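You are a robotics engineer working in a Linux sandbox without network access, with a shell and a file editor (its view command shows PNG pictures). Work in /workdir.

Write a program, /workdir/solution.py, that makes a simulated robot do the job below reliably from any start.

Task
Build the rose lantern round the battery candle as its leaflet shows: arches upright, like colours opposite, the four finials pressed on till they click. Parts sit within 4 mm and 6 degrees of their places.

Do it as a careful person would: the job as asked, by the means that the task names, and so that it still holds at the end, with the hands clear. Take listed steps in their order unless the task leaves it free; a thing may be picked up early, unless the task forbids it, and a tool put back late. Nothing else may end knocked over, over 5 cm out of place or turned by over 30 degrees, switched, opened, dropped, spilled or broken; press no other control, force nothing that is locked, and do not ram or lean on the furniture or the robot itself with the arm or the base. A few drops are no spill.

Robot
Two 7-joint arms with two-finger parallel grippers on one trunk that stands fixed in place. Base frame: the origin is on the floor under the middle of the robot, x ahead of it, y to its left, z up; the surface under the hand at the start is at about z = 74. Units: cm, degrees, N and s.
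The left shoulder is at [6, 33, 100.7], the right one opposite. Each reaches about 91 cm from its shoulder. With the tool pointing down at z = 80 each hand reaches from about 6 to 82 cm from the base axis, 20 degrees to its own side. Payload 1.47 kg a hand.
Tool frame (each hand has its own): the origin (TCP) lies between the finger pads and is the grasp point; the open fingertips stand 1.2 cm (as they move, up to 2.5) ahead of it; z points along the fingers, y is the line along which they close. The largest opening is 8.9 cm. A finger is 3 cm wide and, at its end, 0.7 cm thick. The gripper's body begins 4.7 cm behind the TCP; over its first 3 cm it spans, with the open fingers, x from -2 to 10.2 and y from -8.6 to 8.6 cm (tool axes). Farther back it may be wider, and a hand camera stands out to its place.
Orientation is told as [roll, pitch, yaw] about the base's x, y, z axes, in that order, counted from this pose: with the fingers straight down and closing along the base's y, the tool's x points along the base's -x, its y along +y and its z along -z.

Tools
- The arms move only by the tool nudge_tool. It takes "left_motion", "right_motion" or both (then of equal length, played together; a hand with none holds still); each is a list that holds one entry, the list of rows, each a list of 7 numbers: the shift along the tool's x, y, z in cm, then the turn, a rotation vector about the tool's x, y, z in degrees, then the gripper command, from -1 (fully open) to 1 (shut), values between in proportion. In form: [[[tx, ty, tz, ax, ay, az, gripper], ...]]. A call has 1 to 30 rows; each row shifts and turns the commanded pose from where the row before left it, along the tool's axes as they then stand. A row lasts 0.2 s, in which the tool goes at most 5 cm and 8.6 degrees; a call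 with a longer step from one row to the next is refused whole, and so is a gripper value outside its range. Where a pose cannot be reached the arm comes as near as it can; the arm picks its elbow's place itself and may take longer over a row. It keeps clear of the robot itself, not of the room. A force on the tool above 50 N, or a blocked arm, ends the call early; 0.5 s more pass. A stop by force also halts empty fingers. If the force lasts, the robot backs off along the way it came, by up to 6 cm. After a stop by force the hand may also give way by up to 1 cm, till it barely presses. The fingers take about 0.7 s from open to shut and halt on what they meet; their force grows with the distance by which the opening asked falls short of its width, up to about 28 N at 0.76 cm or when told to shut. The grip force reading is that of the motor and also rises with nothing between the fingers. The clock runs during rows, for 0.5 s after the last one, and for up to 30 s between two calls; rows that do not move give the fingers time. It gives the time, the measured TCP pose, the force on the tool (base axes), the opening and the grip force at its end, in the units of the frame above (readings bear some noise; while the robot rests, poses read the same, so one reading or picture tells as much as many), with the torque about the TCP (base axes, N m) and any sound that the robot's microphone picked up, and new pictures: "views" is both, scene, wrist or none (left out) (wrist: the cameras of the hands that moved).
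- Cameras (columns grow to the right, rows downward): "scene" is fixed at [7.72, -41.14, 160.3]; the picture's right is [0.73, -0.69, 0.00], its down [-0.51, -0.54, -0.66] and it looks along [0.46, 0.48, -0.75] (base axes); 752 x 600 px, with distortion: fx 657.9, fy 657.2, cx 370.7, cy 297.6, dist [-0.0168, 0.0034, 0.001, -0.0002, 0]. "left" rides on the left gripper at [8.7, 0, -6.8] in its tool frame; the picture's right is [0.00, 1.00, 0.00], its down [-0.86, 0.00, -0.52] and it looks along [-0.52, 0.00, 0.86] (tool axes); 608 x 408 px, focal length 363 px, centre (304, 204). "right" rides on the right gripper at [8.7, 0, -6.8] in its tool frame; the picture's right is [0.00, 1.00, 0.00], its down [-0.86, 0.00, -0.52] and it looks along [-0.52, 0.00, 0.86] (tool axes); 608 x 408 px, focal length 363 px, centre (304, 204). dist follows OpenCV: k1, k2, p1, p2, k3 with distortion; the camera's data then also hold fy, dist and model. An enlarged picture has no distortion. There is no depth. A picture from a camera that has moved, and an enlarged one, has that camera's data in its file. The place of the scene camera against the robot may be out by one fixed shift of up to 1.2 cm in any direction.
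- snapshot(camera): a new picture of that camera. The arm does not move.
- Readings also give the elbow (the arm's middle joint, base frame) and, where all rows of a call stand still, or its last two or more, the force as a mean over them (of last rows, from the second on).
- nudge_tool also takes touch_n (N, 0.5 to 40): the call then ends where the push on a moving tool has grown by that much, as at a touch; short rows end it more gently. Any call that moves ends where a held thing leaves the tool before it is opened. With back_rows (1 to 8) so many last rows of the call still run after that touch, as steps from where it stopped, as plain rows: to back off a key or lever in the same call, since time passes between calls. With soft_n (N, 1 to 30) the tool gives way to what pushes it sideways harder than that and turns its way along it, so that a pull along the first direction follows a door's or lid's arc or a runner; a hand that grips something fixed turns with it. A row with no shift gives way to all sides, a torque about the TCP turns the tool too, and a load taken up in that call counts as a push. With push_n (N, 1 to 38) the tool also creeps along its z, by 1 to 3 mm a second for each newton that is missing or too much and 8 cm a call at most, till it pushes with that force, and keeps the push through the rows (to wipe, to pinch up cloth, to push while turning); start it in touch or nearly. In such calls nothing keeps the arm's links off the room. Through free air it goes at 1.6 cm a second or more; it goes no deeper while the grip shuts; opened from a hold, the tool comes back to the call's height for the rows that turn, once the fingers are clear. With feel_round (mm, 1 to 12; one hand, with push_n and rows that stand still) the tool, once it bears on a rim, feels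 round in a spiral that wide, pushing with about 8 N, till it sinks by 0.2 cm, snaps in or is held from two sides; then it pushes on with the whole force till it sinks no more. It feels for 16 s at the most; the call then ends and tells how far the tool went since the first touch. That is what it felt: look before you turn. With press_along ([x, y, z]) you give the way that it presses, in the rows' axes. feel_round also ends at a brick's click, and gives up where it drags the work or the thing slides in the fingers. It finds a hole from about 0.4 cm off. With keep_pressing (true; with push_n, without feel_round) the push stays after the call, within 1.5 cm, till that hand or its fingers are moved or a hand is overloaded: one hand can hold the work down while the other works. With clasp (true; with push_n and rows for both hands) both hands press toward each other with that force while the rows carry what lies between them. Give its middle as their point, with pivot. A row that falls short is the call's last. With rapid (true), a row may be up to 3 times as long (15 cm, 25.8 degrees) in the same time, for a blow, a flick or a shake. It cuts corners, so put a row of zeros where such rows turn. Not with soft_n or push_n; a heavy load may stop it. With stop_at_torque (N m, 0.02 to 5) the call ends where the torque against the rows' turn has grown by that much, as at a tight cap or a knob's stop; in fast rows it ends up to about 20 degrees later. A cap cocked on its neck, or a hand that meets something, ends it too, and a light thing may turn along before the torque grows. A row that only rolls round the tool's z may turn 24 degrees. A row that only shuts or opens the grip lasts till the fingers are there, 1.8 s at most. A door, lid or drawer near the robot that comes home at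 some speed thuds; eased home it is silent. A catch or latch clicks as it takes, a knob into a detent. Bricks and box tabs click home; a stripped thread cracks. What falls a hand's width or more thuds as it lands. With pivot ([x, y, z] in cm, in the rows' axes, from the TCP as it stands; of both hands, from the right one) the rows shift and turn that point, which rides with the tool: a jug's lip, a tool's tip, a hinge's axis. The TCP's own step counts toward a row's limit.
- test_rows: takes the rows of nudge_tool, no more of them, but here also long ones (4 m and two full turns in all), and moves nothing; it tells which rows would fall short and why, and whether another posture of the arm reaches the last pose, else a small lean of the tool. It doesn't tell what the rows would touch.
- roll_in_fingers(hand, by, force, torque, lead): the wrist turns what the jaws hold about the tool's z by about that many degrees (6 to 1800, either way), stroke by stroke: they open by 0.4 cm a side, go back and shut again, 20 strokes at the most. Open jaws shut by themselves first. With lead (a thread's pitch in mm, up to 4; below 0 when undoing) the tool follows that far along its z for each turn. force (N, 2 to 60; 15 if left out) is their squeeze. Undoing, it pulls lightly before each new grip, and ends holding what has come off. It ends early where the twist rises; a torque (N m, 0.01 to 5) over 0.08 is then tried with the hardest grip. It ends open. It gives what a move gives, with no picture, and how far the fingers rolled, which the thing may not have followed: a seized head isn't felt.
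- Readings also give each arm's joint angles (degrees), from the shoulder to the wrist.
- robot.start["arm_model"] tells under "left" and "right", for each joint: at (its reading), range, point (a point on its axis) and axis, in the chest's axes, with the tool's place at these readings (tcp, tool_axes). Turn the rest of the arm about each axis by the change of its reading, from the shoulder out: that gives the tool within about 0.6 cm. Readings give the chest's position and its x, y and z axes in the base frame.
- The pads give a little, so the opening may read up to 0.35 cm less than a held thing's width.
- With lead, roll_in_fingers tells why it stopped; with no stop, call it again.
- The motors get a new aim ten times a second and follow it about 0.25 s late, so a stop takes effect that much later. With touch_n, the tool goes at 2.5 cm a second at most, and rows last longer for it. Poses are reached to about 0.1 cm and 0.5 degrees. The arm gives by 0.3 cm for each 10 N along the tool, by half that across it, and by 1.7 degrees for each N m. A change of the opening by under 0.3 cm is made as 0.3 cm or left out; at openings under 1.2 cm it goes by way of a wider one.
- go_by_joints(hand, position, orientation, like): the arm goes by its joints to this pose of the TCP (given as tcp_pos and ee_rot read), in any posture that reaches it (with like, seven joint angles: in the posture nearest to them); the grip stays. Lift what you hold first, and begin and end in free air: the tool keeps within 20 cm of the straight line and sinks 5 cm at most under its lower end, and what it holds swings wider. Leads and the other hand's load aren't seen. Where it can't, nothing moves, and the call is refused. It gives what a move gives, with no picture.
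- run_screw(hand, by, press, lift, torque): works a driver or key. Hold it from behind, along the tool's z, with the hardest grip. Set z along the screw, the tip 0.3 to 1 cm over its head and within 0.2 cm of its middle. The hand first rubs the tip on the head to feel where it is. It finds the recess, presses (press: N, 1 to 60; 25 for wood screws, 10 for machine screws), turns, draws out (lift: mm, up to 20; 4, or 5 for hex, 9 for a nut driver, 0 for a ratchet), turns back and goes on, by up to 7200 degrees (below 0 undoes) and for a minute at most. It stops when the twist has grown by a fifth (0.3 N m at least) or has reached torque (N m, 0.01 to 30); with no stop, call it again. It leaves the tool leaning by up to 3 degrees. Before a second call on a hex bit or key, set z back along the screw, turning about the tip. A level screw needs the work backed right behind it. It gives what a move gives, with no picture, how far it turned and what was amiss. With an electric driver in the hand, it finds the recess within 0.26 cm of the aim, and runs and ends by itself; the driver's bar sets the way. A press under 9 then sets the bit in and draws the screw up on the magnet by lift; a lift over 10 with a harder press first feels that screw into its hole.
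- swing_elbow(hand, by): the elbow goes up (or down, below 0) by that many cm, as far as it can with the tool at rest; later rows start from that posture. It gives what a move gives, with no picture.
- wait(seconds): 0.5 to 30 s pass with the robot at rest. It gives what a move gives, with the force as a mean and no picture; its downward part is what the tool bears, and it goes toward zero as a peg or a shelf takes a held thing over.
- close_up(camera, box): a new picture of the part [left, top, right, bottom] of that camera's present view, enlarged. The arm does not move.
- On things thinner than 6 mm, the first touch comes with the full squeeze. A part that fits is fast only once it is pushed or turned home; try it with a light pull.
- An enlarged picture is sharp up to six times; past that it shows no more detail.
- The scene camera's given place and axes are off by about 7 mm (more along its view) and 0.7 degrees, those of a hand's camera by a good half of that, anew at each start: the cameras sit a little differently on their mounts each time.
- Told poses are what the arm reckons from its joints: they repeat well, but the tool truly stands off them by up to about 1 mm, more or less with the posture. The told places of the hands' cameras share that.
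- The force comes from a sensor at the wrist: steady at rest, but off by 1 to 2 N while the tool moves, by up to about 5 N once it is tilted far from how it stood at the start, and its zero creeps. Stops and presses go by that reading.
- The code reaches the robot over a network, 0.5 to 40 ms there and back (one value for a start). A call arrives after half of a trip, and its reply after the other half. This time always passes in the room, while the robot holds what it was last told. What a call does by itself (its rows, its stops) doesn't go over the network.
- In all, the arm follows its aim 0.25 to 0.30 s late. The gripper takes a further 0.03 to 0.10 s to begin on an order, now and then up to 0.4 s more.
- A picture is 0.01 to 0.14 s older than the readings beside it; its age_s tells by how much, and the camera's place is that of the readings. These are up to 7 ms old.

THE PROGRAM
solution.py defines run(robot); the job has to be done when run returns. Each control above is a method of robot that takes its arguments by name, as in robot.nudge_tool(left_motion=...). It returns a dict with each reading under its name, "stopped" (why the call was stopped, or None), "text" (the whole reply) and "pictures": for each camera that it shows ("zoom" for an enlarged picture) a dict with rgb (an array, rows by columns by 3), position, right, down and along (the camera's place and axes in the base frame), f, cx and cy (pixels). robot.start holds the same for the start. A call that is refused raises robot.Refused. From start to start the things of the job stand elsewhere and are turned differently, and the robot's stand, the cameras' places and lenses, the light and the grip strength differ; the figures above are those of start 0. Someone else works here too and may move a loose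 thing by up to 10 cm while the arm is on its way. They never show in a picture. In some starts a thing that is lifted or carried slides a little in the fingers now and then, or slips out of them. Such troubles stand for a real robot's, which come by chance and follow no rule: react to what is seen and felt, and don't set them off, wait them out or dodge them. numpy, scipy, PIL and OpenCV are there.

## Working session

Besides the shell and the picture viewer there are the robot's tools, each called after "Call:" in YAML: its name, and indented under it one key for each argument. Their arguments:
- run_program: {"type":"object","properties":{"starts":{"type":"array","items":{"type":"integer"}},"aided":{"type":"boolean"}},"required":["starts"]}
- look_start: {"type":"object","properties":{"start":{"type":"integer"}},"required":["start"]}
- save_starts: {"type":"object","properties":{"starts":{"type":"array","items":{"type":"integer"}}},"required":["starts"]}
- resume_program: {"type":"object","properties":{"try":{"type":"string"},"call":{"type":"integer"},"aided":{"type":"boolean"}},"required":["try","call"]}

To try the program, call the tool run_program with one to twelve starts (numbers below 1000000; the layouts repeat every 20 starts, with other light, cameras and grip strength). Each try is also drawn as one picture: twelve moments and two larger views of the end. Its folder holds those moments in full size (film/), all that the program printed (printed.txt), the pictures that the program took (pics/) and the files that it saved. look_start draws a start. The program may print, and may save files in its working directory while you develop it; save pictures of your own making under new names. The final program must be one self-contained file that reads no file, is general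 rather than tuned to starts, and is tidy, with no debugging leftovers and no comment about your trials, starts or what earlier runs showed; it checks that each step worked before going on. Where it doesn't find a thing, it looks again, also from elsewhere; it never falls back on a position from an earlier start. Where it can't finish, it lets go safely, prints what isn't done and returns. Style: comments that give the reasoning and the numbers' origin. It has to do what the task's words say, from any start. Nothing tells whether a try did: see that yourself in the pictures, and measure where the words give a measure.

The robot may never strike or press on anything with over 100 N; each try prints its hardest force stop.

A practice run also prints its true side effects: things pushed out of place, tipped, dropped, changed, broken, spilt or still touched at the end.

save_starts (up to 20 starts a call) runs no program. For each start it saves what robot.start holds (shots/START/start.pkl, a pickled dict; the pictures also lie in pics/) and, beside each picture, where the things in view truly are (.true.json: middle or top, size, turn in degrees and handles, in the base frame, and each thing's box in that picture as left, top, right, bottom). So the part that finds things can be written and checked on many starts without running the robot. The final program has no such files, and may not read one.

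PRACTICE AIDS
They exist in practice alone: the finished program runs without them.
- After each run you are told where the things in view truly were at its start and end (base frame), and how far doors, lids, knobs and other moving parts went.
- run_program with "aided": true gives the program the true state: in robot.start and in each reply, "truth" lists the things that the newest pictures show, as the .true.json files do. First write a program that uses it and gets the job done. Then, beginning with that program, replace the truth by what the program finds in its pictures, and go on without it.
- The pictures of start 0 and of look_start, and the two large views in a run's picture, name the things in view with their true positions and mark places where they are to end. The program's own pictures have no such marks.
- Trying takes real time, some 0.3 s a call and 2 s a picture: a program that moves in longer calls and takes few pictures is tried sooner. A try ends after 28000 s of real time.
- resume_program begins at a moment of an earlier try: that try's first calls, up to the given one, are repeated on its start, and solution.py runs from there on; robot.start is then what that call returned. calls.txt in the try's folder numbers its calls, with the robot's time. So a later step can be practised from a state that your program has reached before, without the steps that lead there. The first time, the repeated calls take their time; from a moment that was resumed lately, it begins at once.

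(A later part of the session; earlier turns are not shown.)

```bash
cd /workdir && wc -l src/*.py dev/*.py && cat src/a_base.py src/b_hand.py
```

```text
   224 src/a_base.py
   194 src/b_hand.py
   155 src/c_shapes.py
   384 src/d_vision.py
    77 src/e_grips.py
   180 src/f_cell.py
   348 src/g_job.py
    20 src/t_survey.py
    15 dev/data.py
   101 dev/hook.py
    95 dev/kin.py
     8 dev/lg.py
    51 dev/lib0.py
    15 dev/m1.py
    25 dev/m2.py
    32 dev/m3.py
    11 dev/m4.py
    10 dev/mk.py
    14 dev/mont.py
    47 dev/mot.py
    29 dev/off.py
    80 dev/plan.py
    32 dev/rep.py
     7 dev/showlog.py
     2 dev/sub.py
    90 dev/vis0.py
  2246 total
"""Builds the rose lantern: candle, posts, red panels, green panels, crown, finials (the leaflet's order).

Every part is found by its colour, measured by fitting its edges in the hand cameras' pictures, lined up with
its place while both are in one picture, set in by touch, and checked. Units: cm, degrees, N.
"""
import contextlib
import heapq
import itertools

import cv2
import numpy as np
from scipy import ndimage
from scipy.spatial.transform import Rotation

X, Y, Z = np.eye(3)

# The robot, from its description.
TABLE = 74.0
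FULL_OPEN = 8.89
CAMERA_AT = np.array([8.7, 0.0, -6.8])
CAMERA_AXES = np.array([[0, 1, 0], [-0.855, 0, -0.518], [-0.518, 0, 0.855]]).T    # right, down, along
FOCAL, HALF_PICTURE = 362.6, np.array([304.0, 204.0])

# The kit, measured in enlarged pictures.
PLINTH_HIGH, SOCKET_DEEP, RECESS_DEEP = 2.4, 1.6, 0.5
CORNERS = np.array([[4.5, 4.5, 0], [-4.5, 4.5, 0], [-4.5, -4.5, 0], [4.5, -4.5, 0]])
POST_WIDE, POST_FOOT, POST_SHOULDER, POST_LONG = 1.6, 1.6, 11.6, 13.4
PANEL_WIDE, PANEL_HIGH, PANEL_THICK = 8.0, 9.9, 0.2
CROWN_THICK, CROWN_BAR = 0.8, 2.7
CANDLE_WIDE, CANDLE_BODY, CANDLE_HIGH = 3.8, 2.0, 3.8
FINIAL_WIDE, FINIAL_LONG = 1.7, 2.5
RACK_FLOOR, RACK_TOP, TRAY_FLOOR, RAIL_TOP = 0.6, 2.0, 0.4, 1.2    # over the table


class Trouble(Exception):
    """A step didn't work out; the caller looks again and repeats it."""


class Dropped(Trouble):
    """The part has left the fingers."""


class NoWay(Trouble):
    """An arm can't get to a pose. Nothing was disturbed, so another pose can be tried at once."""


# ---------------------------------------------------------------- geometry

def unit(v):
    return v / np.maximum(np.linalg.norm(v, axis=-1, keepdims=True), 1e-9)


def turn(axis, degrees):
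    return Rotation.from_rotvec(np.radians(degrees) * np.asarray(axis, float)).as_matrix()


def from_rotvec(radians):
    return Rotation.from_rotvec(radians).as_matrix()


def to_rotvec(R):
    return Rotation.from_matrix(R).as_rotvec()


def angle_of(R):
    return np.degrees(np.linalg.norm(to_rotvec(R), axis=-1))


def heading(v):
    return np.degrees(np.arctan2(v[..., 1], v[..., 0]))


def wrap(degrees, period=360.0):
    return (degrees + period / 2) % period - period / 2


def flat_distance(a, b):
    return np.linalg.norm((np.asarray(a) - b)[..., :2], axis=-1)


class Pose:
    """A place p and axes R (as columns)."""

    def __init__(self, p, R=np.eye(3)):
        self.p, self.R = np.array(p, float), R

    def __matmul__(self, other):
        return Pose(self.at(other.p), self.R @ other.R)

    def at(self, points):
        return np.asarray(points, float) @ self.R.T + self.p

    def inverse(self):
        return Pose(-self.p @ self.R, self.R.T)

    def moved(self, shift):
        return Pose(self.p + shift, self.R)

    def at_height(self, z):
        return Pose([self.p[0], self.p[1], z], self.R)

    @property
    def yaw(self):
        return heading(self.R[:, 1]) - 90


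DOWN = np.diag([-1.0, 1.0, -1.0])    # the tool's axes at roll = pitch = yaw = 0


def tool_axes(yaw, tilt=0.0):
    """Fingers down; a positive tilt raises the camera's side. At yaw 180 the camera is on the far side."""
    return turn(Z, yaw) @ turn(Y, tilt) @ DOWN


def upright(p, yaw=0.0):
    return Pose(p, turn(Z, yaw))


def finger_tip(opening):
    """How far the tips stand ahead of the TCP: they swing on 4.2 cm links, from 1.2 (open) to 2.5."""
    return np.sqrt(4.2 ** 2 - (opening / 2 - 1.39) ** 2) - 1.67


def hand_balls(opening):
    """The hand as balls (x, y, z, radius) in the tool frame, measured from the other hand's camera."""
    tip, half = finger_tip(opening), opening / 2
    balls = [(0, 0, -6.9, 2.2), (0, 0, -14, 3.9), (0, 0, -17, 4.2), (0, 0, -21, 4.5), (0, 0, -25, 4.5),
             (9.4, 0, -8, 1.9), (7, 0, -10, 0.8), (5, 0, -11.3, 0.8)]
    for s in (-1, 1):
        balls += [(x, s * (half + 0.35), tip - back, 0.35)
                  for x in (-1.2, -0.4, 0.4, 1.2) for back in (0.4, 1.4, 2.5, 3.6)]
        balls += [(0, s * (half + 0.7), tip - back, 0.65) for back in (1.5, 2.5, 3.5)]
        balls += [(x, s * (half + 0.7), tip - 4.7, 1.0) for x in (-0.5, 0.5)]
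        balls += [(0, s * (half + 2.2), tip - 6, 0.9), (0, s * (0.9 * half + 3.9), tip - 6.9, 0.9),
                  (0, s * 2.7, -6.9, 2.2), (0, s * 2, -10, 2.9),
                  (-4.7, s * 0.8, -9.4, 1.2), (-4.7, s * 0.8, -11.4, 1.2)]
    return np.array(balls)


def hand_boxes(opening, with_camera):
    """The hand as boxes (pose, half sizes) in the tool frame, for what it hides."""
    tip, half = finger_tip(opening), opening / 2
    boxes = [((0, 0, -17.4), (4.3, 5, 12.6))] + [((8.5, 0, -9), (3, 2.5, 3))] * with_camera
    for s in (-1, 1):
        boxes += [((0, s * (half + 0.47), tip - 2.55), (1.68, 0.47, 2.65)),
                  ((0, s * (half + 0.9), tip - 3.6), (1.0, 0.7, 2.6)),
                  ((0, s * (half + 2.4), tip - 6.4), (1.5, 2.8, 1.9))]
    return [(Pose(middle), np.array(size)) for middle, size in boxes]


def clearance(balls, boxes):
    """Least gap between balls [..., n, 4] and boxes (pose, half sizes), for each leading index."""
    gap = np.full(balls.shape[:-1], 50.0)
    for pose, half in boxes:
        out = np.abs((balls[..., :3] - pose.p) @ pose.R) - half
        gap = np.minimum(gap, np.linalg.norm(np.maximum(out, 0), axis=-1) + np.minimum(out.max(-1), 0))
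    return (gap - balls[..., 3]).min(-1)


def carried(balls, poses):
    """Balls of the tool frame at each of these tool poses."""
    p, R = np.array([t.p for t in poses]), np.array([t.R for t in poses])
    centres = balls[:, :3] @ R.transpose(0, 2, 1) + p[:, None]
    return np.concatenate([centres, np.broadcast_to(balls[:, 3:], centres.shape[:2] + (1,))], -1)


class Linkage:
    """One arm's kinematics, for many postures at once (angles in radians)."""

    def __init__(self, start, side):
        model, chest = start["arm_model"][side], Pose(start["chest position"], np.array(start["chest axes"]).T)
        self.rest, self.limits = np.radians(model["at"]), np.radians(model["range"])
        self.points, self.axes = chest.at(model["point"]), unit(np.array(model["axis"]) @ chest.R.T)
        self.tool = chest @ Pose(model["tcp"], np.array(model["tool_axes"]).T)
        self.shoulder = self.points[0]
        self.sense = np.sign(self.axes[0, 2])    # the left arm's upright joints count the other way round

    def forward(self, q):
        R, shift, points, axes = np.tile(np.eye(3), (len(q), 1, 1)), np.zeros((len(q), 3)), [], []
        for point, axis, change in zip(self.points, self.axes, (q - self.rest).T[..., None, None]):
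            points.append(R @ point + shift)
            axes.append(R @ axis)
            K = np.cross(np.eye(3), axis)
            R = R @ (np.eye(3) + np.sin(change) * K + (1 - np.cos(change)) * (K @ K))
            shift = points[-1] - R @ point
        return R @ self.tool.p + shift, R @ self.tool.R, np.stack(points, 1), np.stack(axes, 1)

    def solve(self, poses):
        """Elbow-up postures for these tool poses, and how much each strains the arm (inf: out of reach)."""
        p, R = np.array([t.p for t in poses]), np.array([t.R for t in poses])
        bearing = heading(p - 15 * R[:, :, 2] - self.shoulder)
        q = np.tile([0.0, 15, 0, 95, 0, 70, 0], (len(p), 1))
        q[:, 0] = self.sense * bearing
        q[:, 6] = -self.sense * wrap(heading(R[:, :, 1]) + 90 - bearing)
        q = np.radians(q)
        for step in range(24):    # damped least squares; the spare freedom keeps elbow and forearm untwisted
            at, axes_now, points, axes = self.forward(q)
            miss = np.hstack([(p - at) / 30, to_rotvec(R @ axes_now.transpose(0, 2, 1))])
            Jt = np.concatenate([np.cross(axes, at[:, None] - points) / 30, axes], 2)
            wish = -q * [0, 0, 0.3, 0, 0.15, 0, 0] * (step < 18)
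            rest = miss[..., None] - Jt.transpose(0, 2, 1) @ wish[..., None]
            change = wish + (Jt @ np.linalg.solve(Jt.transpose(0, 2, 1) @ Jt + 1e-3 * np.eye(6), rest))[..., 0]
            change *= 0.4 / np.maximum(np.abs(change).max(1, keepdims=True), 0.4)
            q = np.clip(q + change, self.limits[:, 0] + 0.08, self.limits[:, 1] - 0.08)
        a = np.degrees(q)
        # A stretched or folded elbow, a straight or far twisted wrist: there the arm follows rows badly.
        strain = (np.maximum(55 - a[:, 3], 0) / 20) ** 2 + (np.maximum(a[:, 3] - 145, 0) / 10) ** 2 \
            + (np.maximum(22 - a[:, 5], 0) / 15) ** 2 + (np.maximum(np.abs(a[:, 6]) - 135, 0) / 20) ** 2 \
            + (np.maximum(np.abs(a[:, 2]) - 20, 0) / 30) ** 2
        return q, np.where((np.linalg.norm(miss, axis=1) < 0.004) & (a[:, 3] > 28), strain, np.inf)

    def balls(self, q):
        """Upper arm and forearm as balls of the links' radius."""
        points = self.forward(q)[2]
        chain = [points[:, a] + (points[:, b] - points[:, a]) * u
                 for a, b, n in ((1, 3, 4), (3, 4, 6), (4, 6, 2)) for u in np.arange(1, n + 1) / n]
        return np.concatenate([np.stack(chain, 1), np.full((len(q), len(chain), 1), 5.5)], -1)


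def between(a, b, step):
    """Poses on the straight way from a (left out) to b, at most step cm and 6 degrees apart."""
    swing = to_rotvec(a.R.T @ b.R)
    n = int(max(np.linalg.norm(b.p - a.p) / step, np.degrees(np.linalg.norm(swing)) / 6)) + 1
    return [Pose(a.p + (b.p - a.p) * u, a.R @ from_rotvec(swing * u)) for u in np.arange(1, n + 1) / n]


# ---------------------------------------------------------------- the hands

class Hand:
    """One arm with its gripper and camera."""

    def __init__(self, cell, side):
        self.cell, self.robot, self.side = cell, cell.robot, side
        self.sign = 1 if side == "left" else -1
        self.arm = Linkage(self.robot.start, side)
        self.aim = self.pose            # rows count from the commanded pose, which no reading tells
        self.asked = FULL_OPEN
        self.mount = np.zeros(6)        # how the camera sits off its told place and axes
        self.calibrated = False
        self.shunned = []               # poses that there was no way to
        self.balance = np.ones(3)       # gains that undo the camera's colour cast
        self.load, self.hold, self.held = None, None, None    # the held part, its pose in the tool frame, its grip

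    def reading(self, name):
        return np.array(self.cell.reply[f"{self.side}_{name}"], float)

    @property
    def pose(self):
        return Pose(self.reading("tcp_pos"),
                    Rotation.from_euler("xyz", self.reading("ee_rot"), degrees=True).as_matrix() @ DOWN)

    @property
    def opening(self):
        return float(self.reading("gripper_width"))

    @property
    def joints(self):
        return np.radians(self.reading("joint angles"))

    @property
    def other(self):
        return next(hand for hand in self.cell.hands if hand is not self)

    def rows(self, poses):
        steps = [a.inverse() @ b for a, b in zip([self.aim] + poses, poses)]
        grip = float(np.clip(1 - 2 * self.asked / FULL_OPEN, -1, 1))
        return {f"{self.side}_motion": [[[*map(float, s.p), *map(float, np.degrees(to_rotvec(s.R))), grip]
                                         for s in steps]]}

    def follow(self, poses, **options):
        """Runs through the poses; true if a touch ended it."""
        for i in range(0, len(poses), 30):
            part = poses[i:i + 30]
            reply = self.cell.note(self.robot.nudge_tool(**self.rows(part), **options))
            if self.arrive(reply, part[-1], "touch_n" in options):
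                return True
        return False

    def arrive(self, reply, goal, may_touch=False):
        """Takes stock after a move: is the part still there, and did the hand get where it should?"""
        now, stopped = self.pose, reply["stopped"]
        short = np.linalg.norm(now.p - goal.p) > 0.7 or angle_of(now.R.T @ goal.R) > 2.5
        # Poses are met to about 0.3 mm; leaning the belief toward the reading wears off any fixed offset.
        self.aim = now if stopped or short else \
            Pose(goal.p + 0.4 * (now.p - goal.p), goal.R @ from_rotvec(0.4 * to_rotvec(goal.R.T @ now.R)))
        if self.load and (self.opening < 0.4 * self.held.width or "left the" in (stopped or "")):
            part, self.load = self.load, None
            raise Dropped(f"the {part.name} slipped out of the fingers")
        if (stopped and not may_touch) or (short and not stopped):
            raise Trouble(f"the {self.side} hand didn't get there ({stopped or 'out of reach'})")
        return bool(stopped)

    def go(self, goal, step=2.0, **options):
        return self.follow(between(self.aim, goal, step), **options)

    def shift(self, by, step=2.0, **options):
        return self.go(self.aim.moved(by), step, **options)

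    def grip(self, opening):
        if abs(opening - self.asked) > 0.05:
            self.asked = opening
            self.cell.note(self.robot.nudge_tool(**self.rows([self.aim])))

    def balls(self, opening=None):
        """The hand and what it holds."""
        balls = hand_balls(self.opening if opening is None else opening)
        return np.vstack([balls, self.load.shape.balls_at(self.hold)]) if self.load else balls

    def whole_arm(self):
        return np.vstack([self.arm.balls(self.joints[None])[0], carried(self.balls()[::2], [self.pose])[0],
                          [[*(self.arm.shoulder - down * Z), 8] for down in range(0, 40, 8)]])    # its pedestal

    def gap_to_other(self, poses, q):
        mine = np.concatenate([self.arm.balls(q), carried(self.balls()[::2], poses)], 1)
        theirs = self.other.whole_arm()
        gaps = np.linalg.norm(mine[:, :, None, :3] - theirs[:, :3], axis=-1) - mine[:, :, None, 3] - theirs[:, 3]
        return gaps.min((1, 2))

    def is_free(self, a, b, boxes, margin_at):
        """Whether the arm can turn its joints evenly from one (pose, posture) to the other."""
        u = np.linspace(0, 1, int(np.abs(b[1] - a[1]) @ [70, 70, 50, 50, 30, 30, 10] / 1.2) + 3)[:, None]
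        q = a[1] + u * (b[1] - a[1])
        p, R = self.arm.forward(q)[:2]
        p = p + (1 - u) * (a[0].p - p[0]) + u * (b[0].p - p[-1])    # the model is out by some mm
        way = unit(b[0].p - a[0].p)
        aside = np.linalg.norm(np.cross(p - p[0], way), axis=1) if way.any() else np.linalg.norm(p - p[0], axis=1)
        if aside.max() > 14 or p[:, 2].min() < min(p[0, 2], p[-1, 2]) - 3.5:    # the robot refuses 20 and 5
            return False
        poses = [Pose(*pose) for pose in zip(p, R)]
        if (clearance(carried(self.balls(), poses), boxes) < margin_at(p)).any():
            return False
        gap = self.gap_to_other(poses[::3], q[::3])
        return clearance(self.arm.balls(q[::3]), boxes).min() > 1 and gap.min() > min(gap[0] - 0.5, 4)

    def route(self, goal, air, refused):
        """The plainest free chain of (pose, posture) to the goal: straight there, or by way of higher, nearer poses."""
        boxes, now = self.cell.obstacles(), self.aim
        ends = clearance(carried(self.balls(), [now, goal]), boxes)

        def margin_at(p):
            """So much air all round; less only near an end that has less."""
            away = np.linalg.norm(p[:, None] - [now.p, goal.p], axis=2)
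            return np.minimum((ends - 0.2 + air / 12 * np.maximum(away - 3, 0)).min(1), air)

        def ways_out(pose):
            inward = unit(np.r_[(self.arm.shoulder - pose.p)[:2], 0])
            outs = [pose.moved(up * Z + near * inward) for up, near in
                    ((4, 0), (8, 0), (13, 0), (19, 0), (26, 0), (5, 8), (12, 8), (20, 10), (14, 18), (24, 18))]
            return [out for out in outs + [backed_off(pose, 6), backed_off(pose, 12)] if out.p[2] < 114]

        middle = [Pose([x, y * self.sign, 107], tool_axes(180 + yaw * self.sign, 10))
                  for x, y, yaw in ((40, 18, 0), (50, 18, 0), (45, 0, -30), (42, 35, 10))]
        poses = [now, goal, *ways_out(goal), *ways_out(now), *middle]
        q, strain = self.arm.solve(poses)
        q[0], strain[0] = self.joints, 0
        stops = list(zip(poses, q))
        # Dijkstra's search; a leg is only checked when its turn comes.
        queue, done = [(0.0, [0])], set()
        while queue and np.isfinite(strain[1]):
            cost, chain = heapq.heappop(queue)
            i = chain[-1]
            if i in done or i and (any(np.allclose([poses[k].p for k in chain[-2:]], leg, atol=1) for leg in refused)
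                                   or not self.is_free(stops[chain[-2]], stops[i], boxes, margin_at)):
                continue
            if i == 1:
                return [stops[k] for k in chain[1:]]
            done.add(i)
            for k in set(np.flatnonzero(np.isfinite(strain))) - done:
                heapq.heappush(queue, (cost + 0.5 + np.linalg.norm(q[k] - q[i]), chain + [k]))
        return []

    def travel(self, goal):
        """Goes through free air by its joints, so that the arm ends in the posture that was planned."""
        refused = []
        while len(refused) < 4 and (chain := self.route(goal, 3, refused) or self.route(goal, 1.5, refused)):
            for pose, q in chain:
                try:
                    reply = self.cell.note(self.robot.go_by_joints(
                        hand=self.side, position=pose.p.tolist(), like=np.degrees(q).tolist(),
                        orientation=Rotation.from_matrix(pose.R @ DOWN).as_euler("xyz", degrees=True).tolist()))
                except self.robot.Refused:
                    refused.append([self.aim.p, pose.p])
                    break
                self.arrive(reply, pose)
            else:
                return
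        self.shunned.append(goal)
        raise NoWay(f"the {self.side} hand has no free way")

    def travel_to_best(self, tools, costs):
        """Goes to the cheapest of these poses that there is a way to, and gives its index."""
        for i in np.argsort(costs)[:8]:
            if np.isfinite(costs[i]):
                with contextlib.suppress(NoWay):
                    self.travel(tools[i])
                    return i
        raise NoWay(f"the {self.side} hand has no free way")

    def rest(self):
        """Out of the other arm's way, on its own side."""
        goal = Pose([30, 54 * self.sign, 104], tool_axes(180 + 40 * self.sign))
        if np.linalg.norm(self.aim.p - goal.p) > 1:
            self.travel(goal)

    def look(self, points=None, most=5.0):
        """A picture, enlarged round these points as far as they all fit in."""
        tool = self.pose
        if points is None:
            return View(self.robot.snapshot(camera=self.side)["pictures"][self.side], self, self.cell.hands)
        seen = (tool @ Pose(CAMERA_AT, CAMERA_AXES)).inverse().at(points)
        uv = np.clip(FOCAL * seen[:, :2] / np.maximum(seen[:, 2:], 1), -HALF_PICTURE, HALF_PICTURE)
        share = np.clip(((np.ptp(uv, axis=0) / 2 + 14) / HALF_PICTURE).max(), 1 / most, 1)    # 14 px: mount's error
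        if share > 0.92:
            return self.look()
        middle = HALF_PICTURE + np.clip((uv.min(0) + uv.max(0)) / 2, (share - 1) * HALF_PICTURE,
                                        (1 - share) * HALF_PICTURE)
        box = np.r_[middle - share * HALF_PICTURE, middle + share * HALF_PICTURE].round().astype(int).tolist()
        return View(self.robot.close_up(camera=self.side, box=box)["pictures"]["zoom"], self, self.cell.hands)
```

```bash
cd /workdir && cat src/e_grips.py src/f_cell.py
```

```text
# ---------------------------------------------------------------- grips

class Grip:
    """A way to hold a part: the tool's pose in the part's frame, the width held, and how unwelcome it is."""

    def __init__(self, pose, width, cost):
        self.pose, self.width, self.cost = pose, width, cost
        self.opening = width + 1.6    # 8 mm to spare on either side
        self.balls = hand_balls(self.opening)
        self.balls[:, 3] += 0.6 * (self.balls[:, 2] < -3.5)    # only the fingers may come really close to things


def high_grip(at, tilt, width):
    """The middle of the pads, 0.8 cm ahead of the TCP, on a point. Tilting buys reach and costs view."""
    R = tool_axes(0, tilt)
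    return Grip(Pose(at - 0.8 * R[:, 2], R), width, (tilt / 32) ** 2)


def low_grip(at, tilt, width, yaw=0, frame=Pose(0 * Z)):
    """The pads' lowest edge or corner on a point. A pad is 3.2 cm wide, its corners are rounded by 0.45."""
    R = tool_axes(yaw, tilt)
    corner = np.array([-1.15 if tilt >= 0 else 1.15, 0, finger_tip(width + 1.6) - 0.45])
    aside = turn(Z, yaw) @ X * -corner[0] * max(1 - abs(tilt) / 50, 0)    # a pad that lies flat is centred
    return Grip(frame @ Pose(at + 0.45 * Z + aside - R @ corner, R), width, (tilt / 32) ** 2)


def make_grips():
    standing = {
        CANDLE: [low_grip(0.7 * Z, tilt, CANDLE_WIDE) for tilt in (0, 20, 35)],    # above the recess's rim
        POST: [high_grip((POST_SHOULDER - 1.5) * Z, tilt, POST_WIDE) for tilt in (0, 15, 27, 36)],
        # A tilted hand holds a panel toward its camera's side, to stay off the post behind it.
        RED: [high_grip(np.array([-tilt / 45, 0, PANEL_HIGH - 0.7]), tilt, PANEL_THICK) for tilt in (0, 18, 33, 46)],
        CROWN: [low_grip(np.array([0, s * (6 - CROWN_BAR / 2), 0.05]), tilt, CROWN_BAR)
                for tilt in (0, 15, 30) for s in (-1, 1)],
        FINIAL: [low_grip(0.55 * Z, tilt, FINIAL_WIDE) for tilt in (0, 16, 30)]}
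    standing[GREEN] = standing[RED]
    ground = lying(FINIAL, Pose(0 * Z)).inverse()
    # To carry a lying finial: by its sides or, where only that is in reach, by its ends.
    carrying = {FINIAL: [low_grip(0.25 * Z, tilt, FINIAL_LONG if yaw % 180 else FINIAL_WIDE, yaw, ground)
                         for yaw in (0, 90, 180, 270) for tilt in (0, 22, 42)]}
    for grip in carrying[FINIAL]:
        grip.cost += 2.0 * (grip.width == FINIAL_LONG)
    # To stand it up: the tool swings from 60 degrees on one side to 30 on the other, as far as the table lets it.
    raising = {FINIAL: [low_grip(np.array([0.25, 0, 0.15]), 60, FINIAL_WIDE, 0, ground)]}
    return standing, carrying, raising


STANDING_GRIPS, CARRYING_GRIPS, RAISING_GRIPS = make_grips()


def stands(pose):
    return pose.R[2, 2] > 0.8


def alike(shape, pose):
    """The poses in which the part looks the same."""
    return [pose @ upright(0 * Z, a) for a in shape.turns] if stands(pose) else [pose]


def backed_off(tool, by):
    return tool @ Pose(-by * Z)


def effort(hand, tools, balls, rise, boxes):
    """What it costs to work at each tool pose, come to it from behind and lift from it (inf: can't be done)."""
    lifted = [tool.moved(rise * Z) for tool in tools]
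    poses = tools + [backed_off(tool, 4.5) for tool in tools] + lifted
    q, strain = hand.arm.solve(poses)
    gap = np.minimum(clearance(carried(balls, poses), boxes), clearance(hand.arm.balls(q), boxes) - 1)
    cost = strain + np.where(gap > 0.1, 0.3 / np.maximum(gap, 0.1), np.inf) + (q[:, 6] / 2.5) ** 2
    # A wrist far over on the other side gets in the other arm's way.
    across = np.array([-hand.sign * backed_off(tool, 20).p[1] for tool in tools])
    failed = [sum(np.linalg.norm(tool.p - bad.p) < 16 and angle_of(tool.R.T @ bad.R) < 12 for bad in hand.shunned)
              for tool in tools]
    return cost.reshape(3, -1).max(0) + (np.maximum(across, 0) / 18) ** 2 + 5 * np.array(failed)


# ---------------------------------------------------------------- what stands where

KIT = {CANDLE: 1, POST: 4, RED: 2, GREEN: 2, CROWN: 1, FINIAL: 4}
TABLE_BOX = (Pose([60, 0, TABLE - 10.6]), np.array([42, 120, 10.0]))    # 6 mm low: fingertips work close to it
SHELF_BOX = (Pose([100, 0, 140]), np.array([22, 120, 20.0]))
UNSEEN = [(Pose([60, 0, TABLE]), np.array([42, 120, 17.0])), (Pose([95, 0, TABLE]), np.array([15, 120, 28.0]))]


class Cell:
    """The robot and what it knows of the table."""

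    def __init__(self, robot):
        self.robot, self.reply = robot, robot.start
        self.hands = []
        self.hands += [Hand(self, "left"), Hand(self, "right")]
        self.scenery, self.floors, self.bare = UNSEEN, [], None
        self.plinth, self.rack_at = None, None
        self.loose, self.mounted = [], {}    # mounted: each part's place in the plinth's frame

    def note(self, reply):
        self.reply = reply
        return reply

    def lantern(self):
        return [self.plinth, *self.mounted] if self.plinth else []

    def standing(self):
        return self.lantern() + self.loose

    def obstacles(self, but=None):
        return [TABLE_BOX, SHELF_BOX, *self.scenery,
                *(box for part in self.standing() if part is not but for box in part.boxes())]

    def floor_at(self, p):
        spot = np.r_[p[:2], TABLE + 0.2, 0][None]
        return TABLE + max([2 * box[1][2] for box in self.floors if clearance(spot, [box]) < 0], default=0)

    def put_lantern(self, pose):
        self.plinth.pose = upright(np.r_[pose.p[:2], TABLE + PLINTH_HIGH], pose.yaw)
        for part, slot in self.mounted.items():
            part.pose = self.plinth.pose @ slot

    def lantern_freedom(self, rise=0.08):
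        """The lantern stands level on the table; it only seems to rise and lean by what an arm is off its reading."""
        self.put_lantern(self.plinth.pose)
        return Freedom(self.lantern(), [0.2, 0.2, rise], [0.15, 0.15, 1.0])

    def begin(self):
        """Both hands go up, back from the leaflet, and into the posture that the plans assume."""
        for hand in self.hands:
            hand.go(hand.aim.at_height(max(hand.aim.p[2], 104)), 3)
            hand.go(Pose([min(hand.aim.p[0], 40), hand.aim.p[1], 106], hand.aim.R), 3)
        for hand in sorted(self.hands, key=lambda hand: -abs(hand.aim.p[1])):
            hand.rest()

    def look_round(self, round_):
        """Three pictures from each empty hand, 40 cm over the table; from other places in each round."""
        views, (dx, dy) = [], [(0, 0), (2, 5), (-2, -6), (3, -3)][round_ % 4]
        strip = GROUND[(np.abs(GROUND[..., 0] - 38) < 6) & (np.abs(GROUND[..., 1]) < 30)][::7] + TABLE * Z
        for hand in self.hands:
            if hand.load:
                continue
            hand.other.rest()
            hand.grip(FULL_OPEN)
            own = []
            for x, y, yaw, tilt in ((51, 3, -25, 33), (58, 25, 0, 40), (46, 29, 0, 27)):
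                hand.travel(Pose([x + dx, (y + dy) * hand.sign, 104], tool_axes(180 + yaw * hand.sign, tilt)))
                own.append(hand.look())
            # The strip along the table's near edge is mostly bare: its colour tells the camera's cast and gain.
            table = [sample(view.rgb, view.pixels(strip)[None])[0][view.shows(strip)] for view in own]
            hand.balance = np.array([135, 150, 150]) / np.median(np.vstack(table), 0)
            views += own
        keep_to_table(views)
        return views

    def calibrate(self, hand):
        """Finds how the camera sits on its mount: only the right answer shows the plinth in one place from all sides."""
        hand.other.rest()
        self.put_lantern(self.plinth.pose)
        p, views = self.plinth.pose.p, []
        outward = heading(p - hand.arm.shoulder)
        for yaw, tilt, away in ((0, 35, 17), (75, 12, 12), (115, 25, 19), (-115, 25, 19), (-75, 12, 12), (0, 5, 11)):
            # Nearest to the wished view among those in reach and clear of things; the plinth shows between the fingers.
            choices = [(more + 2 * far, Pose(p - (away + far) * R[:, 2] - 2 * R[:, 0], R))
                       for more in (0, 10, 20, 30) for far in (0, 3, 6, 10)
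                       for R in [tool_axes(outward + 180 + yaw * (1 - more / 50), tilt + more * (tilt < 30))]]
            tools = [tool for _, tool in choices]
            cost = effort(hand, tools, hand.balls() + [0, 0, 0, 1.5], 0, self.obstacles()) + [c / 10 for c, _ in choices]
            with contextlib.suppress(NoWay):
                hand.travel_to_best(tools, cost)
                views.append(hand.look(self.plinth.corners()))
        if len(views) < 3:
            raise NoWay(f"the {hand.side} hand can't get round the plinth")
        poses = []
        for view in views:    # each on its own first, since the mount may be out by more than the edges' spacing
            part = Part(PLINTH, self.plinth.pose)
            if fit([view], [Freedom([part], [0.6, 0.6, 0.2], [0.4, 0.4, 2])], self.loose, reach=1.5)[part] < 0.5:
                raise Trouble("the plinth isn't where it was")
            poses.append(part.pose)
        # In each view, mount and plinth together must account for the offset seen.
        A = np.vstack([np.hstack([view.camera.R, -np.eye(3, 2)]) for view in views])
        b = np.concatenate([self.plinth.pose.p - pose.p for pose in poses])
        x = np.linalg.solve(A.T @ A + np.diag([0.02] * 3 + [0.001] * 2), A.T @ b)
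        hand.mount[:3] += x[:3]
        self.plinth.pose = upright(self.plinth.pose.p + np.r_[x[3:], 0], poses[0].yaw)
        share = fit(views, [self.lantern_freedom(0.01)], self.loose, reach=0.3, calibrate=True)[self.plinth]
        if share < 0.7:
            raise Trouble(f"the {hand.side} camera's views of the plinth don't agree")
        hand.calibrated = True

    def verified(self, views, parts, shift, swing):
        """Fits parts that move as one in the three views that show them best; gives the first one's share."""
        corners = parts[0].corners()
        best = sorted(views, key=lambda v: flat_distance(v.camera.p, corners.mean(0)) / 60 - v.shows(corners).mean())[:3]
        for view in best:
            view.slack[:] = 0
        others = [part for part in self.standing() if part.shape is not parts[0].shape or part in self.mounted]
        above = (TABLE + RACK_TOP) * (parts[0].shape in RACKED and stands(parts[0].pose))
        freedom = Freedom(parts, shift, swing, above=above)
        return fit(best, [freedom], others, reach=1.2, slack=0.08)[freedom]

    def find_plinth(self, views):
        """By the plinth's top or, once that is covered, by the crown's; what is mounted tells which way round."""
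        crown = [slot for part, slot in self.mounted.items() if part.shape is CROWN]
        top = TABLE + PLINTH_HIGH
        poses = find_squares(views, top + crown[0].p[2] + CROWN_THICK, 6, True) if crown \
            else find_squares(views, top, 6.5, None if self.mounted else False)
        before, best = self.plinth, (0.4, None)
        self.plinth = None
        for pose in poses[:3]:
            for turned in alike(PLINTH, pose.at_height(top)) if self.mounted else [pose]:
                parts = [Part(PLINTH, turned)] + [Part(part.shape, turned @ slot) for part, slot in self.mounted.items()]
                share = self.verified(views, parts, [0.5, 0.5, 0.05], [0.1, 0.1, 3])
                if before:
                    share += 0.03 * np.cos(np.radians(turned.yaw - before.pose.yaw))
                best = max(best, (share, parts[0].pose), key=lambda entry: entry[0])
        self.plinth = before
        if best[1] is None:
            raise Trouble("the plinth isn't to be seen")
        self.plinth = before or Part(PLINTH, None)
        self.put_lantern(best[1])

    def missing(self, shape):
        used = [*self.mounted, *(hand.load for hand in self.hands if hand.load)]
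        return KIT[shape] - sum(part.shape is shape for part in used)

    def find_loose(self, views):
        """Of each kind, the likeliest parts that aren't yet mounted or held."""
        finders = {POST: (find_posts, [0.7, 0.7, 12], 0.55),
                   RED: (lambda views: find_panels(views, "red"), [2, 0.5, 3], 0.45),
                   GREEN: (lambda views: find_panels(views, "green"), [2, 0.5, 3], 0.45),
                   CROWN: (lambda views: [pose.moved(-CROWN_THICK * Z) for pose in
                                          find_squares(views, TABLE + RAIL_TOP + CROWN_THICK, 6, True)], [0.5, 0.5, 3], 0.55),
                   CANDLE: (find_candles, [0.3, 0.3, 1], 0.55)}
        self.loose = []
        for shape, (finder, swing, least) in finders.items():
            found = []
            for pose in finder(views) if self.missing(shape) else ():
                if self.in_the_open(pose.p, shape):
                    part = Part(shape, pose)
                    found.append((self.verified(views, [part], [0.4, 0.4, 0.15], swing), part))
            found.sort(key=lambda entry: -entry[0])
            self.loose += [part for share, part in found[:self.missing(shape)] if share > least]
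            if shape is GREEN:
                racked = [part.pose.p for part in self.loose]
                self.rack_at = np.mean(racked, 0) if racked else self.rack_at
                self.scenery, self.floors = find_scenery(views, self.rack_at)
        flames = [part.pose.p for part in self.standing() if part.shape is CANDLE]
        spots = [pose.p for pose in find_finials(views)
                 if self.in_the_open(pose.p, FINIAL) and all(flat_distance(pose.p, p) > 2 for p in flames)]
        self.loose += [Part(FINIAL, upright(np.r_[p[:2], self.floor_at(p)])) for p in spots[:self.missing(FINIAL)]]

    def in_the_open(self, p, shape):
        """Not a mounted part, nor a picture on the leaflet or the rose on the shirt."""
        if self.mounted and np.abs(self.plinth.pose.inverse().at(p)[:2]).max() < 6.5:
            return False
        tall = [(pose, half) for pose, half in self.scenery if half[2] > 3 and self.scenery is not UNSEEN]
        return all(clearance(np.r_[p[:2], z, 0][None], tall) > 0 for z in TABLE + np.arange(1, 26, 3))
```

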